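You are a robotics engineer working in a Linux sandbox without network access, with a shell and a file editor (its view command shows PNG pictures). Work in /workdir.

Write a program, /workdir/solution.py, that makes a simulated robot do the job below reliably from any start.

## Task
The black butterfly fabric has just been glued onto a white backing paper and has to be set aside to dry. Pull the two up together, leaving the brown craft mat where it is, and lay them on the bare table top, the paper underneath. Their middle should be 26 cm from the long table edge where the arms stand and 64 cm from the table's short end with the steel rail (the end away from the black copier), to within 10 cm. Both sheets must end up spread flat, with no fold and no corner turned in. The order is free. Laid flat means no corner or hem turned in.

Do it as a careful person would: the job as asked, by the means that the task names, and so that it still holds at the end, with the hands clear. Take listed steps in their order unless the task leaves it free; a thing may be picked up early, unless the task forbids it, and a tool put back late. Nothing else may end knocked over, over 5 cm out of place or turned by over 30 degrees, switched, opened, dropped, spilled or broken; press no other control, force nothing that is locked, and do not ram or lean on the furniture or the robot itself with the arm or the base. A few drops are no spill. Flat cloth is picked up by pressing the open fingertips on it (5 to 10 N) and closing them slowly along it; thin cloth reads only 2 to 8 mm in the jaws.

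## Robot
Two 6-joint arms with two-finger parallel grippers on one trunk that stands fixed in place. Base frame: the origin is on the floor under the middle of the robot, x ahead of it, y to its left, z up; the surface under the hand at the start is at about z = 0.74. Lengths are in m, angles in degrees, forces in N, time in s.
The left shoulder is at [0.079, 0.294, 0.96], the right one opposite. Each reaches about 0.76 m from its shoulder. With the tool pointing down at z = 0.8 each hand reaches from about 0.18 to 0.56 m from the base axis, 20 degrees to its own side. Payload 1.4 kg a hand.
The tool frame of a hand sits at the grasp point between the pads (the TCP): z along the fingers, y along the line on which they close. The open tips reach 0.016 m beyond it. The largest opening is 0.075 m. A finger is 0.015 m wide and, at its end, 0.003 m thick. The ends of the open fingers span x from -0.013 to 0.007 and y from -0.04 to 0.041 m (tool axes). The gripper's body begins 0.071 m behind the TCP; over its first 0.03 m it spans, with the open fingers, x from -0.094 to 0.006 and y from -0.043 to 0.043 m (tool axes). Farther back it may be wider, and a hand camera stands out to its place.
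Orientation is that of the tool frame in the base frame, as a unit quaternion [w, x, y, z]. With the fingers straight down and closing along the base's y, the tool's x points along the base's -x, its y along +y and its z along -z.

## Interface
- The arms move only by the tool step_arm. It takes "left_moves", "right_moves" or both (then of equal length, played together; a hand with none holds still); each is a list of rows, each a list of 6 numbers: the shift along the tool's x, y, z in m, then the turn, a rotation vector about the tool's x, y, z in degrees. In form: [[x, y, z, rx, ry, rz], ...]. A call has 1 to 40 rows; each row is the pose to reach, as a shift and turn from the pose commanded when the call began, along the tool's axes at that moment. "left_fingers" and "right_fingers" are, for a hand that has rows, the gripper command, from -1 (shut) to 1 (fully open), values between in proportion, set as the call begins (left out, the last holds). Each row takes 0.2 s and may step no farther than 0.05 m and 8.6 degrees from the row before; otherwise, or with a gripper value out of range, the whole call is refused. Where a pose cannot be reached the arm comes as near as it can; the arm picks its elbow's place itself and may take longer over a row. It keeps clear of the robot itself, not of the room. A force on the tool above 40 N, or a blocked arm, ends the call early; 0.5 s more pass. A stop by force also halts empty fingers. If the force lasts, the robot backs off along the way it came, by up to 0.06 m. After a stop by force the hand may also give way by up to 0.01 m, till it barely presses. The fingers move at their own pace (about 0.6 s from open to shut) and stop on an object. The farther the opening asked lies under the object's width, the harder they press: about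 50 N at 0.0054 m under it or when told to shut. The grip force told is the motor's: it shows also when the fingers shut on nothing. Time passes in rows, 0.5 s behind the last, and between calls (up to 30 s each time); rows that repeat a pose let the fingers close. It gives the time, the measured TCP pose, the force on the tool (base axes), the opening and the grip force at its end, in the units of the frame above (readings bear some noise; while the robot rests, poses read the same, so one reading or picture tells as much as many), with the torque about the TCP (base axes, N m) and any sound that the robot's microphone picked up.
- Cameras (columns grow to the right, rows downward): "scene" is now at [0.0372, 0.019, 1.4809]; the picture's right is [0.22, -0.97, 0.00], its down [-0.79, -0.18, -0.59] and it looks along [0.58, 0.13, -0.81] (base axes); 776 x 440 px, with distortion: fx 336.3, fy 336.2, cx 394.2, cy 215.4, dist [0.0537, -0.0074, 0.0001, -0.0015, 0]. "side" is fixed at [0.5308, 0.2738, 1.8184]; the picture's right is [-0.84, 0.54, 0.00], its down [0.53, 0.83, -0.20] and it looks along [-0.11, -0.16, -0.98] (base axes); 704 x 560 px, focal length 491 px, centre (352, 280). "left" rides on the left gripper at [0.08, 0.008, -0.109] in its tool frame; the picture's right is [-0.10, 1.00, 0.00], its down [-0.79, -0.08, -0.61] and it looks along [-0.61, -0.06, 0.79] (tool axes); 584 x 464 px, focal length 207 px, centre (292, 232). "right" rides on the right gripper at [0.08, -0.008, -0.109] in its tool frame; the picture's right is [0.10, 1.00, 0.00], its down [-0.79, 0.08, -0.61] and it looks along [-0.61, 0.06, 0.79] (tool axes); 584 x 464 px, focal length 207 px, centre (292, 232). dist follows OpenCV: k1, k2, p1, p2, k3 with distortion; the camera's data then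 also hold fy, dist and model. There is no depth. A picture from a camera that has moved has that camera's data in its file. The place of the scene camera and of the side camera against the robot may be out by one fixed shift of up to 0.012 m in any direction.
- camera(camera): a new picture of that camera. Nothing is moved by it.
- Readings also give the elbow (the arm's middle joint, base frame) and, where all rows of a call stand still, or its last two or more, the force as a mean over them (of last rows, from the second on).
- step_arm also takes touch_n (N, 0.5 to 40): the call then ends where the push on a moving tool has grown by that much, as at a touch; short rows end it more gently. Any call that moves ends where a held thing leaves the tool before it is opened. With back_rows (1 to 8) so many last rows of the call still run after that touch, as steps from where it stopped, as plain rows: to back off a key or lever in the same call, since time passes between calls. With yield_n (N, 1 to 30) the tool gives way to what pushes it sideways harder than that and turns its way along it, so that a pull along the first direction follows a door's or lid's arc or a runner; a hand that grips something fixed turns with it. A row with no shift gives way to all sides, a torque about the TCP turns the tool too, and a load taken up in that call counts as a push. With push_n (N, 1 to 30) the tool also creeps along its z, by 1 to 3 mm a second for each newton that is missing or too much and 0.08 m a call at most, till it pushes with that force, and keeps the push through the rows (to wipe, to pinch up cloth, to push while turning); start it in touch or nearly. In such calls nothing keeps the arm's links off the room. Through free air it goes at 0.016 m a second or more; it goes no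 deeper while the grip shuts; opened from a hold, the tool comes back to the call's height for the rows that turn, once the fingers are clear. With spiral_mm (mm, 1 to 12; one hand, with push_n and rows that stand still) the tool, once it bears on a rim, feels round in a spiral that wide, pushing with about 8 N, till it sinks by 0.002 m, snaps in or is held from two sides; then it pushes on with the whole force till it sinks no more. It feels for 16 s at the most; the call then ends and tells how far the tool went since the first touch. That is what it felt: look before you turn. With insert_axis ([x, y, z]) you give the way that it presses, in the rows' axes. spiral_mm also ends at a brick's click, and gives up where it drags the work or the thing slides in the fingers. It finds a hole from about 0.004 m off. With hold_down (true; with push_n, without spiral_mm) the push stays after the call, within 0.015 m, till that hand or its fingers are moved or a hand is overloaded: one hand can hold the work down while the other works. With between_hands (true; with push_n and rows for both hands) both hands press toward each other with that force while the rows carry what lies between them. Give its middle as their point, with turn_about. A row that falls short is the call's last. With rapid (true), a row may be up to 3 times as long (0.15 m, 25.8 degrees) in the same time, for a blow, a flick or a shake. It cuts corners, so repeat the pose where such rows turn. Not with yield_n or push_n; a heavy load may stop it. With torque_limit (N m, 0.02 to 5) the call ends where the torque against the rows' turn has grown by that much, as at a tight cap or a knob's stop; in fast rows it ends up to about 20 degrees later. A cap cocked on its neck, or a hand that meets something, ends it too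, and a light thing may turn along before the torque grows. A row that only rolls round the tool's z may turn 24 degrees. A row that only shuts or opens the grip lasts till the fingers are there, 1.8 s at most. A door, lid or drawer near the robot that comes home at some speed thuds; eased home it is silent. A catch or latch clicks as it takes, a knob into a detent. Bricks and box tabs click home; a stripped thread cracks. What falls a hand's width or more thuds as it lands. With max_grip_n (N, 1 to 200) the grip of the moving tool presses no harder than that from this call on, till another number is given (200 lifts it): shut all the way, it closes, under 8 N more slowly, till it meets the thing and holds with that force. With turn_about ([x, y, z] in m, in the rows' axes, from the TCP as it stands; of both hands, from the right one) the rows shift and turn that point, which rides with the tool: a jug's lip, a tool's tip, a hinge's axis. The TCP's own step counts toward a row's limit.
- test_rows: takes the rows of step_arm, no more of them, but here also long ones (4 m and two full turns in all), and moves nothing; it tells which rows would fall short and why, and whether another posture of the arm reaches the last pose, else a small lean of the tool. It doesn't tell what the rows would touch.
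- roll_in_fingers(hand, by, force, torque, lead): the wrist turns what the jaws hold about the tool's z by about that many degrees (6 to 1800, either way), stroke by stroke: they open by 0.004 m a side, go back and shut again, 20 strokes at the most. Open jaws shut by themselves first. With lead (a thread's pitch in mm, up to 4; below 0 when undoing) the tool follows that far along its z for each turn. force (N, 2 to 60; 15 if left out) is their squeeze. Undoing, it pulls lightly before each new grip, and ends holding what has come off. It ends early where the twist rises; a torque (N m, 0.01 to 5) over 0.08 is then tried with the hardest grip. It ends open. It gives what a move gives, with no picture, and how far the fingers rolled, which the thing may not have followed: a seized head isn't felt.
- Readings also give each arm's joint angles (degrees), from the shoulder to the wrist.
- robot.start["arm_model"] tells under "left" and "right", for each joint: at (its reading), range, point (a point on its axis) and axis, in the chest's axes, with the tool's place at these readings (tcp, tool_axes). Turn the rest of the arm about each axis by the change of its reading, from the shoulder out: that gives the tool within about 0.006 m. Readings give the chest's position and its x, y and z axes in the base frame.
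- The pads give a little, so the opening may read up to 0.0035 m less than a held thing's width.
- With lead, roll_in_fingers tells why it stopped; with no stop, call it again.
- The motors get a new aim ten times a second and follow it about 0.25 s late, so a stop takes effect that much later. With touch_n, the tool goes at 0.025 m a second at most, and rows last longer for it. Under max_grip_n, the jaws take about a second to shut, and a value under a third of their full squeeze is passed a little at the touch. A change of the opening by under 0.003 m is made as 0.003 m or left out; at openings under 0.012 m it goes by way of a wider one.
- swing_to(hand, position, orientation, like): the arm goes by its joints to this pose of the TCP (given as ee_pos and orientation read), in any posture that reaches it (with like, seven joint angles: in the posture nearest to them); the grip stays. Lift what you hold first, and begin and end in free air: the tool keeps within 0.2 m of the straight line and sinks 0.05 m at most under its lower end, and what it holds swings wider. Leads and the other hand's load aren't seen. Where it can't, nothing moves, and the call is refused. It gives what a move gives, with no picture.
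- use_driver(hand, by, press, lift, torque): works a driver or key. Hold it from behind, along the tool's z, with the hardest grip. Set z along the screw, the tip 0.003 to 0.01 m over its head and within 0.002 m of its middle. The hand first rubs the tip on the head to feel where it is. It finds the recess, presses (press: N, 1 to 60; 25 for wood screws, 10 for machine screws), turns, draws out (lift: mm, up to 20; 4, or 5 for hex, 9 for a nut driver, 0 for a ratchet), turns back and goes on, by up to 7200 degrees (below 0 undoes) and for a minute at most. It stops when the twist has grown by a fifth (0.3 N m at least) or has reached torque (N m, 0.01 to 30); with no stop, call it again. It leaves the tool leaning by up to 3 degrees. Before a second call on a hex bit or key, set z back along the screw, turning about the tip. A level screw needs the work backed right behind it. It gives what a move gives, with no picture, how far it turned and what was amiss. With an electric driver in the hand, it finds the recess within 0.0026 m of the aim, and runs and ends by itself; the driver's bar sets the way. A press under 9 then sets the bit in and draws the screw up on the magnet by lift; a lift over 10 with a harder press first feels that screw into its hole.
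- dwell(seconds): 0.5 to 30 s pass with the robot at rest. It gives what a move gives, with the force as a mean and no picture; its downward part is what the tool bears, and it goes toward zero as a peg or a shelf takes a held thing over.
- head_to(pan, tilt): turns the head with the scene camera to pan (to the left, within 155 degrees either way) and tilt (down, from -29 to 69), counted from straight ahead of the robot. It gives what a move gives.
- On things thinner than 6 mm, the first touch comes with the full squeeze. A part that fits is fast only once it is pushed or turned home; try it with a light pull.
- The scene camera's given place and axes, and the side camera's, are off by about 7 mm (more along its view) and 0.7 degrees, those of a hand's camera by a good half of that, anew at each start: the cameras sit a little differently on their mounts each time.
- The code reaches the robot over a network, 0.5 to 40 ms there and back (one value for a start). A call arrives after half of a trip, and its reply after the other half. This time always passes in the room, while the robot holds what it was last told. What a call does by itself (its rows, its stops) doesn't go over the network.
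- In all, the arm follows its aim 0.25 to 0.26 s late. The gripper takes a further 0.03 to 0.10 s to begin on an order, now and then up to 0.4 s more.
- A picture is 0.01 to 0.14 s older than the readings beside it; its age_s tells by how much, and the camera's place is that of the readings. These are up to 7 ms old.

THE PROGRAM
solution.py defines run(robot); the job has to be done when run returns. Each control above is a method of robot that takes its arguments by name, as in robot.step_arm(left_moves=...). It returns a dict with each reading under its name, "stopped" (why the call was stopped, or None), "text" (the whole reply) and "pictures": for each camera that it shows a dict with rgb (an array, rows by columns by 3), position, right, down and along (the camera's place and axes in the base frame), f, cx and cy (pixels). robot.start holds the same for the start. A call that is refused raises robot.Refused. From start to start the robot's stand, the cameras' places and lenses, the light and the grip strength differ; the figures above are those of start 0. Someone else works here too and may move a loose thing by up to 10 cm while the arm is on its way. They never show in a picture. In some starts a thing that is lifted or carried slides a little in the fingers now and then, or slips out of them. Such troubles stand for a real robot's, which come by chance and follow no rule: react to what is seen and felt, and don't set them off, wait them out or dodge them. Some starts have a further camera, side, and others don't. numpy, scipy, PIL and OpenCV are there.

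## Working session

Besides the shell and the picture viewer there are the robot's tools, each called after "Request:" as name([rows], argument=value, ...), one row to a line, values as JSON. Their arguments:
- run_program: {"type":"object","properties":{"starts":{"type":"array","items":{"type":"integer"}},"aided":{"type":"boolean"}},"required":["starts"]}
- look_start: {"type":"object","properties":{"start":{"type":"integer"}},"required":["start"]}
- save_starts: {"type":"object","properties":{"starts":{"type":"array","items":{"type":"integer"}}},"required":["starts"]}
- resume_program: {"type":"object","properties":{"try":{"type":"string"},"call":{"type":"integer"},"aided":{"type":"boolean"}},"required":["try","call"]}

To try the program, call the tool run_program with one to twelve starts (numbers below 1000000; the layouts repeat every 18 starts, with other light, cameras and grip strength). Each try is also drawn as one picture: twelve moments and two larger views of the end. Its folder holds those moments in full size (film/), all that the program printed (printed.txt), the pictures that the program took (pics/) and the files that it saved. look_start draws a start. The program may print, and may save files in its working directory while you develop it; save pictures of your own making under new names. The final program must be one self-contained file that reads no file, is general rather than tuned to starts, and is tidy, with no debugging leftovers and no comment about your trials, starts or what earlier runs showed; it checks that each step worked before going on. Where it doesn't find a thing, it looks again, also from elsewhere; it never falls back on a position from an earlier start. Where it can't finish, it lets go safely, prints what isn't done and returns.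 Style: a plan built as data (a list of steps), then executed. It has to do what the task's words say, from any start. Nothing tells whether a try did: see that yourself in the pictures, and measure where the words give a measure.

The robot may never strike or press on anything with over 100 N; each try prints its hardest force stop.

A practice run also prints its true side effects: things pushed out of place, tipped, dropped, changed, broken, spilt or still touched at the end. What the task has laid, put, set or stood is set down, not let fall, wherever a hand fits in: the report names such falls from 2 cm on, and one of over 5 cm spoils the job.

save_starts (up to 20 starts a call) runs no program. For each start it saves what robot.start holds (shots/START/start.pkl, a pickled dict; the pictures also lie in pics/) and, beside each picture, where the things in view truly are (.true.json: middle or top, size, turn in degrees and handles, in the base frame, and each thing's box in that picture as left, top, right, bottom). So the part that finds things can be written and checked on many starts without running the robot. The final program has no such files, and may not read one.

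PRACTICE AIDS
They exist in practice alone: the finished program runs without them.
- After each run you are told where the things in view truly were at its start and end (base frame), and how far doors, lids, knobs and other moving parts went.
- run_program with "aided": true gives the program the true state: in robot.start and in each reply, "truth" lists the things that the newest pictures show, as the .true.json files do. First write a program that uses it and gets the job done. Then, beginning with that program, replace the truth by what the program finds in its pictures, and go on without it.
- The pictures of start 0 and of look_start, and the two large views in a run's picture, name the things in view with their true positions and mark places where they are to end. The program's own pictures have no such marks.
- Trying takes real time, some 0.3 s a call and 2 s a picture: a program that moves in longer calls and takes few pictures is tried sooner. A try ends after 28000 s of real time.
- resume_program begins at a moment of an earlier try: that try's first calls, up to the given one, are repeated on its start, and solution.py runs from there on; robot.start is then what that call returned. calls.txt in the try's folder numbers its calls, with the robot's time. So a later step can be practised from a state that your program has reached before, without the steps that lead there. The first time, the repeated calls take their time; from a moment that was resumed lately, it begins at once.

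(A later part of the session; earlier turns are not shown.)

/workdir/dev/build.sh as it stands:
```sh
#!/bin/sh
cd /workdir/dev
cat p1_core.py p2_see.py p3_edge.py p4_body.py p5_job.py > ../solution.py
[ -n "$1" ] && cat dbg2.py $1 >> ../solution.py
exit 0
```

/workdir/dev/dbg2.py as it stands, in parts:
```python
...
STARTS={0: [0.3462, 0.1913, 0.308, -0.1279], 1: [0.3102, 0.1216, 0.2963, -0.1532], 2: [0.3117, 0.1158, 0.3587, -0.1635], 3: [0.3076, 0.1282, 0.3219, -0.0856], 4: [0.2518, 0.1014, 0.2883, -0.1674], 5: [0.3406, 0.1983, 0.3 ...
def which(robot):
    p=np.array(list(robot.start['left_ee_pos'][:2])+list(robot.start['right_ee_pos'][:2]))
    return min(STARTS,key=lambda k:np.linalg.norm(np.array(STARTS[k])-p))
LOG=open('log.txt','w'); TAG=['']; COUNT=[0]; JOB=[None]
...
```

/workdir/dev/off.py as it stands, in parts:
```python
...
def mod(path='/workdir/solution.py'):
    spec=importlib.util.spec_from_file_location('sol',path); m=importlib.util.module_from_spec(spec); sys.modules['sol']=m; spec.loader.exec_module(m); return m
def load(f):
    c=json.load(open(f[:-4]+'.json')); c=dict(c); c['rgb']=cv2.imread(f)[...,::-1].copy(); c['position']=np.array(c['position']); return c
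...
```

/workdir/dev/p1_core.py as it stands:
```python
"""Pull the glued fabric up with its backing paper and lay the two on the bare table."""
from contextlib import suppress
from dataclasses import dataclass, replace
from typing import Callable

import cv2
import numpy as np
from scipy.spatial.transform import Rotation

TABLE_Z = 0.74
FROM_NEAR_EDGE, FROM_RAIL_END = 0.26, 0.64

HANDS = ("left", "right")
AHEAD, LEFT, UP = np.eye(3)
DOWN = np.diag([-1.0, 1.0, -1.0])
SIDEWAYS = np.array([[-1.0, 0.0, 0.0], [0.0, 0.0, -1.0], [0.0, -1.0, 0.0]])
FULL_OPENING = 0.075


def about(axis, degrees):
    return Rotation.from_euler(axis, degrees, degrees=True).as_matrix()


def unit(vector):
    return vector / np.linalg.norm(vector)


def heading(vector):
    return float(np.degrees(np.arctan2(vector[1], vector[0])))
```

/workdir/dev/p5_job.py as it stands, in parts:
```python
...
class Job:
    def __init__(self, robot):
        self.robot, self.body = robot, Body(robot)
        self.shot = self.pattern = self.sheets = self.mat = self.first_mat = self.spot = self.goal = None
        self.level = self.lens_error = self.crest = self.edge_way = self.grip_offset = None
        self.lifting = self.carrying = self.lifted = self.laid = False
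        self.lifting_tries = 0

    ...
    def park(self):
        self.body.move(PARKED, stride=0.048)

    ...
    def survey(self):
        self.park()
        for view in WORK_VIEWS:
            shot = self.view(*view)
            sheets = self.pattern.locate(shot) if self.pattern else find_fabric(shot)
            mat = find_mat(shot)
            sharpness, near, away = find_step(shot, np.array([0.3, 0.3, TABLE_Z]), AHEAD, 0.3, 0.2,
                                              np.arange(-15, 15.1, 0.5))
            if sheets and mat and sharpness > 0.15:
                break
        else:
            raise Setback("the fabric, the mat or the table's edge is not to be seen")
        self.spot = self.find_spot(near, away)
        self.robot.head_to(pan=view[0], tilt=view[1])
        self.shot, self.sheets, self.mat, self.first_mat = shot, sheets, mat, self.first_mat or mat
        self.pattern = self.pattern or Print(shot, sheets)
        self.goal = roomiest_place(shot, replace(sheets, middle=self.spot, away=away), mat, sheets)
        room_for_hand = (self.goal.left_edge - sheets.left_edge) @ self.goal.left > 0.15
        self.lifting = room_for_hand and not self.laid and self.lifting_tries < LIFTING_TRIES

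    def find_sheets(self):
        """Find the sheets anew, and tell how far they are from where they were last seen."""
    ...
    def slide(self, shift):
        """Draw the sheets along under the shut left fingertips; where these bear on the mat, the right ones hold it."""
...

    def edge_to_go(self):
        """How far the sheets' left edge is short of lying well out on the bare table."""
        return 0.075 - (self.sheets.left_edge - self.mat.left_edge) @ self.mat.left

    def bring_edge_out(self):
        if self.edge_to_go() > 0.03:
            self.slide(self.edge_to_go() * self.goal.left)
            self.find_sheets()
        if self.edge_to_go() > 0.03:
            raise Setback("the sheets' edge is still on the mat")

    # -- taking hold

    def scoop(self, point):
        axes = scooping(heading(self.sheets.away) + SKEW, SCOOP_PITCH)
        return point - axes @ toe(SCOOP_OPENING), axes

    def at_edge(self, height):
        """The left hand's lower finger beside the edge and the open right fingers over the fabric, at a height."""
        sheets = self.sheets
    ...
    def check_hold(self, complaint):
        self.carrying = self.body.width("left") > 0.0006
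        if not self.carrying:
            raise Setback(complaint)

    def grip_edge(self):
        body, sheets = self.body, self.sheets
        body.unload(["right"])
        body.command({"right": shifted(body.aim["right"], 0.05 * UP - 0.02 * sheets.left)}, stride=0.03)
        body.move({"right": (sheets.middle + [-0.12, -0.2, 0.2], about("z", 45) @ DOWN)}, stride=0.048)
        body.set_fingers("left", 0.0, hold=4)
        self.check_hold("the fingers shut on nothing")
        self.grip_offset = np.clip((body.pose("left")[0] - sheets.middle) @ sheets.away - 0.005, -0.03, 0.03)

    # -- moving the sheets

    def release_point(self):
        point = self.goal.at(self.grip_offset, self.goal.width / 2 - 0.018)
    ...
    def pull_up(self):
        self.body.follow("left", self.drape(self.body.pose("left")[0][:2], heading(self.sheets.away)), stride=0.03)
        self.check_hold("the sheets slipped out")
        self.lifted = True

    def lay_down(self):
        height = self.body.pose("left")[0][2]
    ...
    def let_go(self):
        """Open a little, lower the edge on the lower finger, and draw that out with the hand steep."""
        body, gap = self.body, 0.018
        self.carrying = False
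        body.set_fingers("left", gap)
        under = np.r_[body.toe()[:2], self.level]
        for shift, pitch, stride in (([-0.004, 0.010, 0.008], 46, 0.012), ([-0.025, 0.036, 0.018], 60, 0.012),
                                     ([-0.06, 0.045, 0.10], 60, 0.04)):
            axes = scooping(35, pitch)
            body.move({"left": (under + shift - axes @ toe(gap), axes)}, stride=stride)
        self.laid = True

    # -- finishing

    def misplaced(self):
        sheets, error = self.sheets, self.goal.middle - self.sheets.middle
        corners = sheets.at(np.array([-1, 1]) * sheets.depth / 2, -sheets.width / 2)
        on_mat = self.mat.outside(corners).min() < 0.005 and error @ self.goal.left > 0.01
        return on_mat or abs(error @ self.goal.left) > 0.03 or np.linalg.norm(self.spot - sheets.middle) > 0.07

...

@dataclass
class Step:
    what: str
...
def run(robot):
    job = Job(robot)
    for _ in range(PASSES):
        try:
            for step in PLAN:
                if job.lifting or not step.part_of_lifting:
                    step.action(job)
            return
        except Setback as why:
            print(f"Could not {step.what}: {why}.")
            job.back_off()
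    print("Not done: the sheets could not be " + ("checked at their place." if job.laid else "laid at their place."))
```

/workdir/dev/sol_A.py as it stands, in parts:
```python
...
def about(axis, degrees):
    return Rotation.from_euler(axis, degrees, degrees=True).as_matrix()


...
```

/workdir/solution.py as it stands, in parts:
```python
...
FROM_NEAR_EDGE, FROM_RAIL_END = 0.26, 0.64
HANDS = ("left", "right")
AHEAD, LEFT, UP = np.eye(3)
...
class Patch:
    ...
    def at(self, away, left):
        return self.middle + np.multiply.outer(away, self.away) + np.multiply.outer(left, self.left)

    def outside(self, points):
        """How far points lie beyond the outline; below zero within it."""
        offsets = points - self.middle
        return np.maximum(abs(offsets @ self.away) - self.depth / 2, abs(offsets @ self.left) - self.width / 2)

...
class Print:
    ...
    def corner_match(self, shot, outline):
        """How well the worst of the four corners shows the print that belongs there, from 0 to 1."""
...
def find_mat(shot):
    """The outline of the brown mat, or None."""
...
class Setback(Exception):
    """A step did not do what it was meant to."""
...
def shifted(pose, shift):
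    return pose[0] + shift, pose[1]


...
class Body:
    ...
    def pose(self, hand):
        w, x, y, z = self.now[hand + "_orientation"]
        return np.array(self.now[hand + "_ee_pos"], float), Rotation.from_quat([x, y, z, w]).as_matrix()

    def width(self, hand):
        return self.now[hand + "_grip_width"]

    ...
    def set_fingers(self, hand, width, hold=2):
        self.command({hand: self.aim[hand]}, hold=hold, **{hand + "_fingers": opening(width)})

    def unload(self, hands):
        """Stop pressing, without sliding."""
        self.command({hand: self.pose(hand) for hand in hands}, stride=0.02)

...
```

View /tmp/m.png

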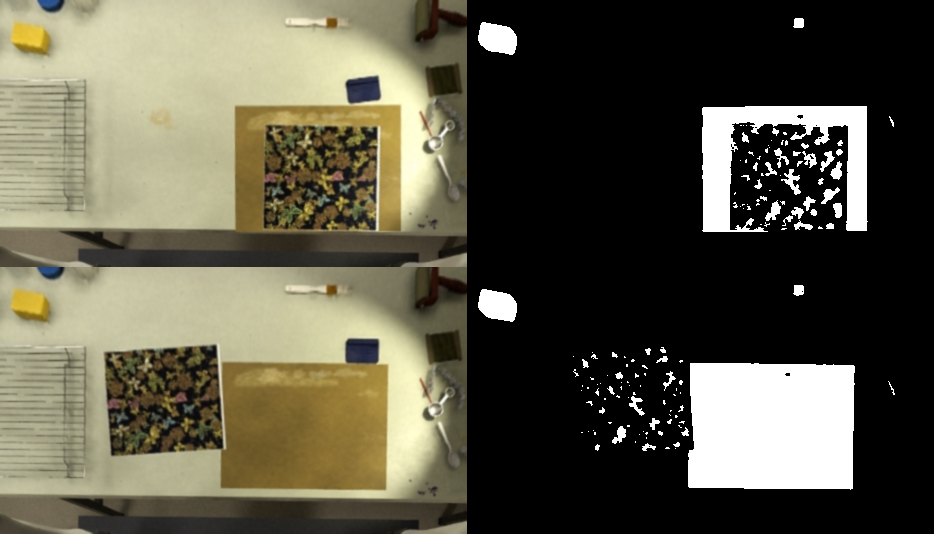

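```bash
cd /workdir; python - <<'E'
import sys,glob,json,numpy as np
for d in ('020_start9','016_start11','016_start1','020_start8','020_start3'):
    out=[]
    for f in sorted(glob.glob(f'/workdir/runs/{d}/x*.json')):
        c=json.load(open(f)); T={x['name']:x for x in c['truth'] or []}
        s=f.split('/')[-1][4:14]
        for n in ('craft mat','backing paper'):
            if n in T and 'own_corners' in T[n]:
                C=np.array(T[n]['own_corners']); e=C[0]-C[1]
                s+=f" {n[0]}({C.mean(0)[0]*1000:.0f},{C.mean(0)[1]*1000:.0f},{np.degrees(np.arctan2(e[1],e[0])):.0f})"
        if not out or s[10:]!=out[-1][10:]: out.append(s)
    print(d,' | '.join(out))
E
grep -n "^bring\|^press\|^raise\|^go_to" runs/020_start9/log.txt | sed 's/ M=[^ ]*//g; s/ toe=[^ ]*//; s/ w=[^ ]*//g' | cut -c1-250 | head -32
```

```text
020_start9 survey_sce b(410,-216,0) | bring_edge c(438,-205,1) b(410,-216,0) | bring_edge c(440,-206,0) b(426,-64,-1) | raise_hump c(454,-186,0) b(442,-44,-1) | raise_hump c(454,-184,0) b(440,-41,-1) | after-back b(436,-45,-0) | go_to_edge c(453,-186,1) b(436,-45,-0) | raise_hump c(466,-163,-0) b(454,-22,-1) | raise_hump c(466,-163,0) b(454,-20,-1) | after-pull c(466,-163,0) b(538,99,-7) | after-lay_ c(466,-163,0) b(539,255,3) | put_right_ b(537,257,5)
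016_start11 survey_sce b(460,-216,0) | bring_edge c(488,-205,1) b(460,-216,0) | bring_edge c(493,-206,-0) b(476,-62,-2) | raise_hump c(506,-186,-3) b(496,-40,-5) | raise_hump c(506,-185,-3) b(497,-40,-5) | after-grip c(506,-184,-3) b(496,-42,-5) | after-pull c(506,-184,-3) b(451,75,-9) | after-lay_ c(506,-184,-4) b(564,284,2) | put_right_ b(561,283,6)
016_start1 survey_sce b(460,-266,0) | bring_edge c(488,-255,1) b(460,-266,0) | bring_edge c(497,-263,-1) b(491,-123,4) | raise_hump c(499,-258,-2) b(499,-116,4) | raise_hump c(500,-258,-3) b(500,-114,4) | after-grip c(500,-258,-3) b(501,-120,6) | after-pull c(500,-258,-3) b(434,4,3) | after-lay_ c(500,-258,-3) b(533,215,-1) | put_right_ b(531,213,3)
020_start8 survey_sce b(460,-216,0) | bring_edge c(488,-205,1) b(460,-216,0) | bring_edge c(494,-207,-1) b(474,-62,-3) | raise_hump c(498,-200,-2) b(487,-51,-3) | raise_hump c(498,-200,-2) b(486,-49,-3) | after-slip c(498,-200,-2) b(487,-49,-3) | after-pull c(498,-200,-2) b(542,84,1) | after-lay_ c(498,-200,-2) b(549,186,1) | put_right_ b(549,190,1) | put_right_ b(563,262,-1)
020_start3 survey_sce b(410,-216,0) | bring_edge c(438,-205,1) b(410,-216,0) | bring_edge c(441,-206,1) b(432,-65,0) | raise_hump c(442,-204,0) b(445,-52,1) | raise_hump c(442,-204,0) b(444,-49,1) | after-back b(444,-49,1) | go_to_edge c(442,-204,0) b(444,-49,1) | raise_hump c(442,-204,0) b(454,-37,1) | raise_hump c(442,-204,0) b(456,-34,1) | after-pull c(442,-204,0) b(516,95,-1) | after-lay_ c(442,-204,0) b(527,263,2) | put_right_ b(526,266,3)
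6:bring_edge_out t=11.0 L p=[0.4198,-0.079,0.818] aim-p=[-0.001,-0.002,-0.008] z=[0.22,-0.24,-0.95] F=[-9.0,9.2,-0.6] R p=[0.4176,-0.4179,0.8147] aim-p=[-0.002,0.003,-0.005] z=[0.01,0.0,-1.0] F=[-7.6,2.7,1.1] 
9:bring_edge_out t=12.5 L p=[0.4209,-0.0825,0.771] aim-p=[-0.002,0.001,-0.004] z=[0.21,-0.23,-0.95] F=[2.3,-3.0,1.1] R p=[0.4201,-0.4155,0.7692] aim-p=[-0.004,0.0,-0.002] z=[0.01,0.0,-1.0] F=[-4.1,0.5,1.9] 
10:bring_edge_out t=14.0 L p=[0.4215,-0.0842,0.7587] aim-p=[-0.007,0.007,-0.02] z=[0.23,-0.24,-0.94] F=[4.2,-4.0,7.0] R p=[0.4209,-0.4161,0.7537] aim-p=[-0.005,0.001,-0.032] z=[0.01,0.0,-1.0] F=[-6.2,1.0,16.1] 
11:bring_edge_out t=17.1 L p=[0.4361,0.0746,0.7567] aim-p=[-0.02,0.025,-0.018] z=[0.28,-0.3,-0.91] F=[3.2,-3.5,4.9] 
12:bring_edge_out t=18.1 L p=[0.4356,0.071,0.7573] aim-p=[0.001,0.004,-0.001] z=[0.28,-0.31,-0.91] F=[-0.7,0.9,2.4] R p=[0.4209,-0.4163,0.7556] aim-p=[0.0,0.0,-0.002] z=[0.01,0.0,-1.0] F=[-3.6,1.2,2.1] 
13:bring_edge_out t=19.0 L p=[0.4327,0.073,0.8082] aim-p=[0.003,0.002,0.008] z=[0.26,-0.29,-0.92] F=[1.3,-0.4,-2.4] R p=[0.4198,-0.4146,0.8048] aim-p=[0.001,-0.001,0.009] z=[-0.0,0.01,-1.0] F=[1.7,-0.9,-1.5] 
16:go_to_edge t=22.3 L p=[0.4291,0.202,0.8599] aim-p=[-0.003,-0.0,-0.007] z=[0.29,-0.82,-0.5] F=[-2.8,-1.3,2.1] R p=[0.4162,-0.2094,0.8706] aim-p=[-0.001,-0.0,-0.001] z=[-0.0,-0.01,-1.0] F=[-3.8,-2.2,-3.2] 
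17:go_to_edge t=24.4 L p=[0.4429,0.1608,0.8149] aim-p=[0.004,0.001,-0.002] z=[0.27,-0.83,-0.49] F=[-2.5,0.2,2.3] R p=[0.4399,0.0555,0.808] aim-p=[-0.001,0.002,-0.008] z=[0.03,0.5,-0.87] F=[1.7,0.8,-0.8] 
21:go_to_edge t=26.1 L p=[0.446,0.1617,0.7834] aim-p=[0.0,-0.0,0.001] z=[0.27,-0.82,-0.5] F=[-2.5,-0.3,1.5] R p=[0.442,0.0608,0.7725] aim-p=[-0.003,-0.004,-0.001] z=[0.02,0.5,-0.86] F=[2.1,2.0,1.3] 
25:press_on_fabric t=31.0 R p=[0.453,0.0733,0.759] aim-p=[-0.025,-0.034,-0.048] z=[0.06,0.61,-0.79] F=[2.0,0.2,12.4] 
26:press_on_fabric t=32.1 R p=[0.4543,0.0728,0.7588] aim-p=[-0.026,-0.034,-0.048] z=[0.06,0.62,-0.79] F=[-3.4,-3.1,12.0] 
30:raise_hump t=33.8 R p=[0.4552,0.0729,0.7588] aim-p=[-0.027,-0.034,-0.048] z=[0.06,0.62,-0.79] F=[-3.1,-2.5,10.9] 
43:go_to_edge t=49.9 L p=[0.4341,0.2231,0.8572] aim-p=[0.003,-0.003,-0.004] z=[0.28,-0.81,-0.51] F=[-2.2,-0.2,1.2] R p=[0.4255,-0.1942,0.8692] aim-p=[0.002,0.003,0.001] z=[-0.01,0.0,-1.0] F=[-7.4,-2.9,-0.3] 
44:go_to_edge t=52.2 L p=[0.4587,0.1782,0.8126] aim-p=[-0.001,0.002,0.0] z=[0.27,-0.83,-0.49] F=[-3.1,0.5,2.3] R p=[0.4528,0.0734,0.8025] aim-p=[-0.003,0.002,-0.002] z=[0.02,0.49,-0.87] F=[1.0,1.0,0.6] 
48:go_to_edge t=53.8 L p=[0.4587,0.179,0.7834] aim-p=[-0.001,0.001,0.001] z=[0.27,-0.83,-0.49] F=[-3.1,-0.3,1.6] R p=[0.453,0.0789,0.7742] aim-p=[-0.003,-0.003,-0.003] z=[0.02,0.51,-0.86] F=[-3.6,-5.0,2.6] 
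52:press_on_fabric t=58.7 R p=[0.463,0.0929,0.7597] aim-p=[-0.024,-0.035,-0.049] z=[0.07,0.61,-0.79] F=[2.1,0.6,11.0] 
53:press_on_fabric t=59.9 R p=[0.4634,0.0951,0.7588] aim-p=[-0.026,-0.04,-0.056] z=[0.06,0.63,-0.77] F=[2.3,1.1,14.2] 
54:press_on_fabric t=61.0 R p=[0.4651,0.0957,0.759] aim-p=[-0.027,-0.041,-0.056] z=[0.06,0.63,-0.77] F=[-4.3,-3.8,11.7] 
57:raise_hump t=62.6 R p=[0.4663,0.0952,0.7591] aim-p=[-0.029,-0.041,-0.056] z=[0.06,0.63,-0.77] F=[-2.0,-1.7,12.5] 
```

```bash
cd /workdir/dev; cat > k8.py <<'E'
import numpy as np,kin
from off import mod
m=mod('/workdir/dev/sol_A.py')
for tilt in (30,35):
 for z in (0.76,0.80):
  for yaw in (-6,0,6):
    out=[]
    for x in (0.44,0.47,0.50,0.53):
        q=None; last=None
        for y in np.arange(0.0,0.3,0.005):
            q,e=kin.ik('right',np.array([x,y,z]),m.about('z',yaw)@m.about('x',tilt)@m.about('z',90)@m.DOWN,q)
            if e>0.05 or q[2]<12: break
            last=round(float(y),3)
        out.append((x,last))
    print(tilt,z,yaw,out)
E
python k8.py; cd ..; python - <<'E'
import glob,json,numpy as np
for d in sorted(glob.glob('/workdir/runs/01[56]_start*')+glob.glob('/workdir/runs/020_start*')):
    def T(pat,n):
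        for f in sorted(glob.glob(d+'/x*'+pat+'*.json')):
            for x in json.load(open(f))['truth'] or []:
                if x['name']==n and 'own_corners' in x: return np.array(x['own_corners'])
    m0,b0,b1,m1,b2=T('bring','craft mat'),T('survey','backing paper'),T('go_to','backing paper'),T('raise','craft mat'),T('raise','backing paper')
    if any(v is None for v in (m0,b1,m1,b2)): continue
    r=lambda v:(v*1000).round().astype(int).tolist()
    print(d[-11:],'edge beyond mat',round(1000*(b1[:2,1].mean()-m0[:2,1].mean())),'slide dx',r((b1-b0).mean(0)[:1]),'edge mid',r(b1[:2,:2].mean(0)),'press drift',r((b2-b1)[:2,:2].mean(0)),'mat',r((m1-m0).mean(0)[:2]))
E
```

```text
30 0.76 -6 [(0.44, 0.17), (0.47, 0.135), (0.5, 0.1), (0.53, 0.055)]
30 0.76 0 [(0.44, 0.16), (0.47, 0.13), (0.5, 0.09), (0.53, 0.045)]
30 0.76 6 [(0.44, 0.15), (0.47, 0.12), (0.5, 0.075), (0.53, 0.025)]
30 0.8 -6 [(0.44, 0.16), (0.47, 0.13), (0.5, 0.095), (0.53, 0.05)]
30 0.8 0 [(0.44, 0.155), (0.47, 0.12), (0.5, 0.085), (0.53, 0.035)]
30 0.8 6 [(0.44, 0.145), (0.47, 0.11), (0.5, 0.07), (0.53, 0.015)]
35 0.76 -6 [(0.44, 0.19), (0.47, 0.16), (0.5, 0.125), (0.53, 0.085)]
35 0.76 0 [(0.44, 0.18), (0.47, 0.15), (0.5, 0.115), (0.53, 0.065)]
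35 0.76 6 [(0.44, 0.17), (0.47, 0.14), (0.5, 0.095), (0.53, 0.045)]
35 0.8 -6 [(0.44, 0.185), (0.47, 0.155), (0.5, 0.12), (0.53, 0.075)]
35 0.8 0 [(0.44, 0.175), (0.47, 0.145), (0.5, 0.105), (0.53, 0.06)]
35 0.8 6 [(0.44, 0.165), (0.47, 0.13), (0.5, 0.09), (0.53, 0.035)]
/016_start0 edge beyond mat 64 slide dx [17] edge mid [438, 108] press drift [10, 16] mat [4, -1]
/016_start1 edge beyond mat 56 slide dx [31] edge mid [479, 50] press drift [9, 7] mat [10, -4]
016_start10 edge beyond mat 77 slide dx [10] edge mid [462, 72] press drift [6, 8] mat [0, 0]
016_start11 edge beyond mat 66 slide dx [16] edge mid [483, 111] press drift [30, 21] mat [17, 20]
016_start15 edge beyond mat 67 slide dx [14] edge mid [427, 112] press drift [10, 17] mat [3, -1]
/016_start2 edge beyond mat 68 slide dx [15] edge mid [479, 113] press drift [10, 12] mat [4, -1]
/016_start5 edge beyond mat 69 slide dx [20] edge mid [484, 114] press drift [9, 12] mat [6, -3]
/016_start7 edge beyond mat 70 slide dx [12] edge mid [474, 64] press drift [9, 9] mat [4, -2]
020_start13 edge beyond mat 78 slide dx [12] edge mid [471, 72] press drift [11, 12] mat [2, -1]
/020_start3 edge beyond mat 64 slide dx [23] edge mid [431, 109] press drift [9, 13] mat [4, 1]
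/020_start4 edge beyond mat 76 slide dx [11] edge mid [466, 71] press drift [14, 12] mat [1, 0]
/020_start5 edge beyond mat 66 slide dx [18] edge mid [487, 111] press drift [9, 12] mat [6, -2]
/020_start8 edge beyond mat 67 slide dx [14] edge mid [482, 112] press drift [12, 11] mat [10, 5]
/020_start9 edge beyond mat 66 slide dx [16] edge mid [428, 110] press drift [16, 20] mat [17, 20]
```

```bash
cd /workdir; python - <<'E'
p='dev/p5_job.py'; s=open(p).read()
def sub(a,b,new):
    global s
    i=s.index(a); j=s.index(b,i); s=s[:i]+new+s[j:]
def rep(a,b):
    global s
    assert s.count(a)==1,(a,s.count(a)); s=s.replace(a,b)
rep("self.lifting = self.carrying = self.lifted = self.laid = False","self.lifting = self.gripping = self.lifted = False")
rep("room_for_hand and not self.laid and self.lifting_tries","room_for_hand and self.lifting_tries")
sub("    def edge_to_go(self)","    # -- taking hold",'''    def way_to_go(self):
        """What the sheets lack, as (away, left), of lying along the table's near edge with their left edge so far
        off the mat that fingertips pressing there don't bear on it."""
        sheets = self.sheets
        return ((self.spot - sheets.middle) @ self.goal.away - FROM_NEAR_EDGE + sheets.depth / 2,
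                max(0.0, 0.1 - (sheets.left_edge - self.mat.left_edge) @ self.mat.left))

    def bring_edge_out(self):
        away, left = self.way_to_go()
        if abs(away) > 0.035 or left > 0.02:
            self.slide((away - 0.008) * self.goal.away + left * self.goal.left)
            self.find_sheets()
            away, left = self.way_to_go()
        if abs(away) > 0.045 or left > 0.025:
            raise Setback("the sheets did not come far enough")

''')
rep('''        self.carrying = self.body.width("left") > 0.0006
        if not self.carrying:
''','''        if self.body.width("left") < 0.0006:
''')
rep('''        body.set_fingers("left", 0.0, hold=4)
        self.check_hold("the fingers shut on nothing")
        self.grip_offset = np.clip((body.pose("left")[0] - sheets.middle) @ sheets.away - 0.005, -0.03, 0.03)
''','''        self.grip_offset = np.clip((body.pose("left")[0] - sheets.middle) @ sheets.away - 0.005, -0.03, 0.03)
        self.gripping = True
        body.set_fingers("left", 0.0, hold=4)
        self.check_hold("the fingers shut on nothing")
''')
rep('''        self.check_hold("the sheets slipped out")
        self.lifted = True
''','''        self.lifted = True
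        self.check_hold("the sheets have slipped")
''')
rep('self.check_hold("the sheets slipped out")','self.check_hold("the sheets have slipped")')
rep('''        self.carrying = False
        body.set_fingers("left", gap)''','''        self.gripping = False
        body.set_fingers("left", gap)''')
rep("        self.laid = True\n","")
sub("    def misplaced(self)","@dataclass\nclass Step",'''    def correction(self):
        """The shift that the sheets still need to be at their place and off the mat, or None."""
        self.park()
        self.find_sheets()
        self.mat = find_mat(self.shot)
        if self.mat is None:
            raise Setback("the mat is not to be seen")
        sheets, error = self.sheets, self.goal.middle - self.sheets.middle
        if abs(error @ self.goal.left) > 0.035 or np.linalg.norm(self.spot - sheets.middle) > 0.07:
            return error
        overlap = self.overlap_with_mat()
        return (overlap + 0.015) * self.goal.left if overlap > 0 else None

    def overlap_with_mat(self):
        sheets, paper_margin = self.sheets, 0.008
        right_edge = sheets.at(np.linspace(-0.5, 0.5, 33) * sheets.depth, -sheets.width / 2 - paper_margin)
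        return -self.mat.outside(right_edge).min()

    def put_right(self):
        for slides_left in (3, 2, 1, 0):
            shift = self.correction()
            if shift is None or not slides_left:
                return
            self.slide(shift)

    def report(self):
        distance = np.linalg.norm(self.spot - self.sheets.middle)
        faults = [text for failed, text in (
            (not self.lifted, "the sheets were only slid, not pulled up"),
            (distance > 0.09, "the sheets are not at their place"),
            (self.overlap_with_mat() > 0.005, "the sheets still reach onto the mat"),
            (self.pattern.corner_match(self.shot, self.sheets) < 0.6, "a corner does not seem to lie flat"),
            (np.linalg.norm(self.mat.middle - self.first_mat.middle) > 0.04, "the mat is not where it was"),
        ) if failed]
        print(f"Not done: {'; '.join(faults)}." if faults else f"Done, {100 * distance:.0f} cm from the spot.")

    def draw_back(self):
        body = self.body
        body.unload(HANDS)
        body.move({"left": shifted(body.pose("left"), [-0.01, 0.025, 0.012]),
                   "right": shifted(body.pose("right"), 0.03 * UP)}, stride=0.015)

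    def rise(self):
        poses = {hand: self.body.pose(hand) for hand in HANDS}
        self.body.move({hand: shifted(pose, max(0.0, 0.88 - pose[0][2]) * UP) for hand, pose in poses.items()})

    def back_off(self):
        """Take both hands out of the way. Sheets held by their very rim read as nothing, so shut fingers are always
        lowered and opened first."""
        if not self.gripping:
            moves = [self.draw_back]
        elif self.body.pose("left")[0][2] > self.level + 0.06:
            moves = [self.lay_down, self.let_go]
        else:
            moves = [self.let_go]
        for move in moves + [self.rise, self.park]:
            with suppress(Setback):
                move()


''')
rep('''    print("Not done: the sheets could not be " + ("checked at their place." if job.laid else "laid at their place."))''',
'''    print("Not done: the sheets are not known to lie at their place.")''')
open(p,'w').write(s)
p='dev/dbg2.py'; s=open(p).read()
rep("    return min(STARTS,key=lambda k:np.linalg.norm(np.array(STARTS[k])-p))","    k=min(STARTS,key=lambda k:np.linalg.norm(np.array(STARTS[k])-p))\n    return k if np.linalg.norm(np.array(STARTS[k])-p)<0.0005 else -1")
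open(p,'w').write(s)
E
dev/build.sh; awk 'length>120{print FILENAME": "FNR": "length}' solution.py; grep -n "carrying\|\.laid" solution.py; python dev/fake2.py 0 1 2 4 5 9 2>&1 | cut -c1-150 | uniq | head -40
```

```text
Could not draw the sheets' left edge out onto the bare table: the sheets did not come far enough.
Not done: the sheets are not known to lie at their place.
0 time 106.9
Could not draw the sheets' left edge out onto the bare table: the sheets did not come far enough.
Not done: the sheets are not known to lie at their place.
1 time 111.3
Could not draw the sheets' left edge out onto the bare table: the sheets did not come far enough.
Done, 4 cm from the spot.
2 time 64.9
Done, 2 cm from the spot.
4 time 50.4
Could not draw the sheets' left edge out onto the bare table: the sheets did not come far enough.
Done, 1 cm from the spot.
5 time 64.7
Could not draw the sheets' left edge out onto the bare table: the sheets did not come far enough.
Not done: the sheets are not known to lie at their place.
9 time 107.1
```

```bash
cd /workdir; dev/build.sh v17.py; cat > dev/mat.py <<'E'
import sys,glob,json,numpy as np
for d in sorted(glob.glob(f'/workdir/runs/{sys.argv[1]}_start*')):
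    def T(pat,n,last=False):
        for f in sorted(glob.glob(d+'/x*'+pat+'*.json'),reverse=last):
            for x in json.load(open(f))['truth'] or []:
                if x['name']==n and 'own_corners' in x: return np.array(x['own_corners'])
    m0,b0,b1,m1,b2,b3=T('bring','craft mat'),T('survey','backing paper'),T('go_to','backing paper'),T('','craft mat',True),T('raise','backing paper'),T('','backing paper',True)
    if any(v is None for v in (m0,b1,m1,b2)): continue
    r=lambda v:(np.array(v)*1000).round().astype(int).tolist()
    print(d[-12:],'beyond mat',r(b1[:2,1].mean()-m0[:2,1].mean()),'dx',r((b1-b0).mean(0)[0]),'press drift',r((b2-b1)[:2,:2].mean(0)),'mat moved',r((m1-m0).mean(0)[:2]),'end gap to mat',r(b3[2:,1].min()-m1[:2,1].max()),'to rack',r(m0[:2,1].mean()+0.438-b3[:2,1].max()))
E
```

```text
(no output)
```

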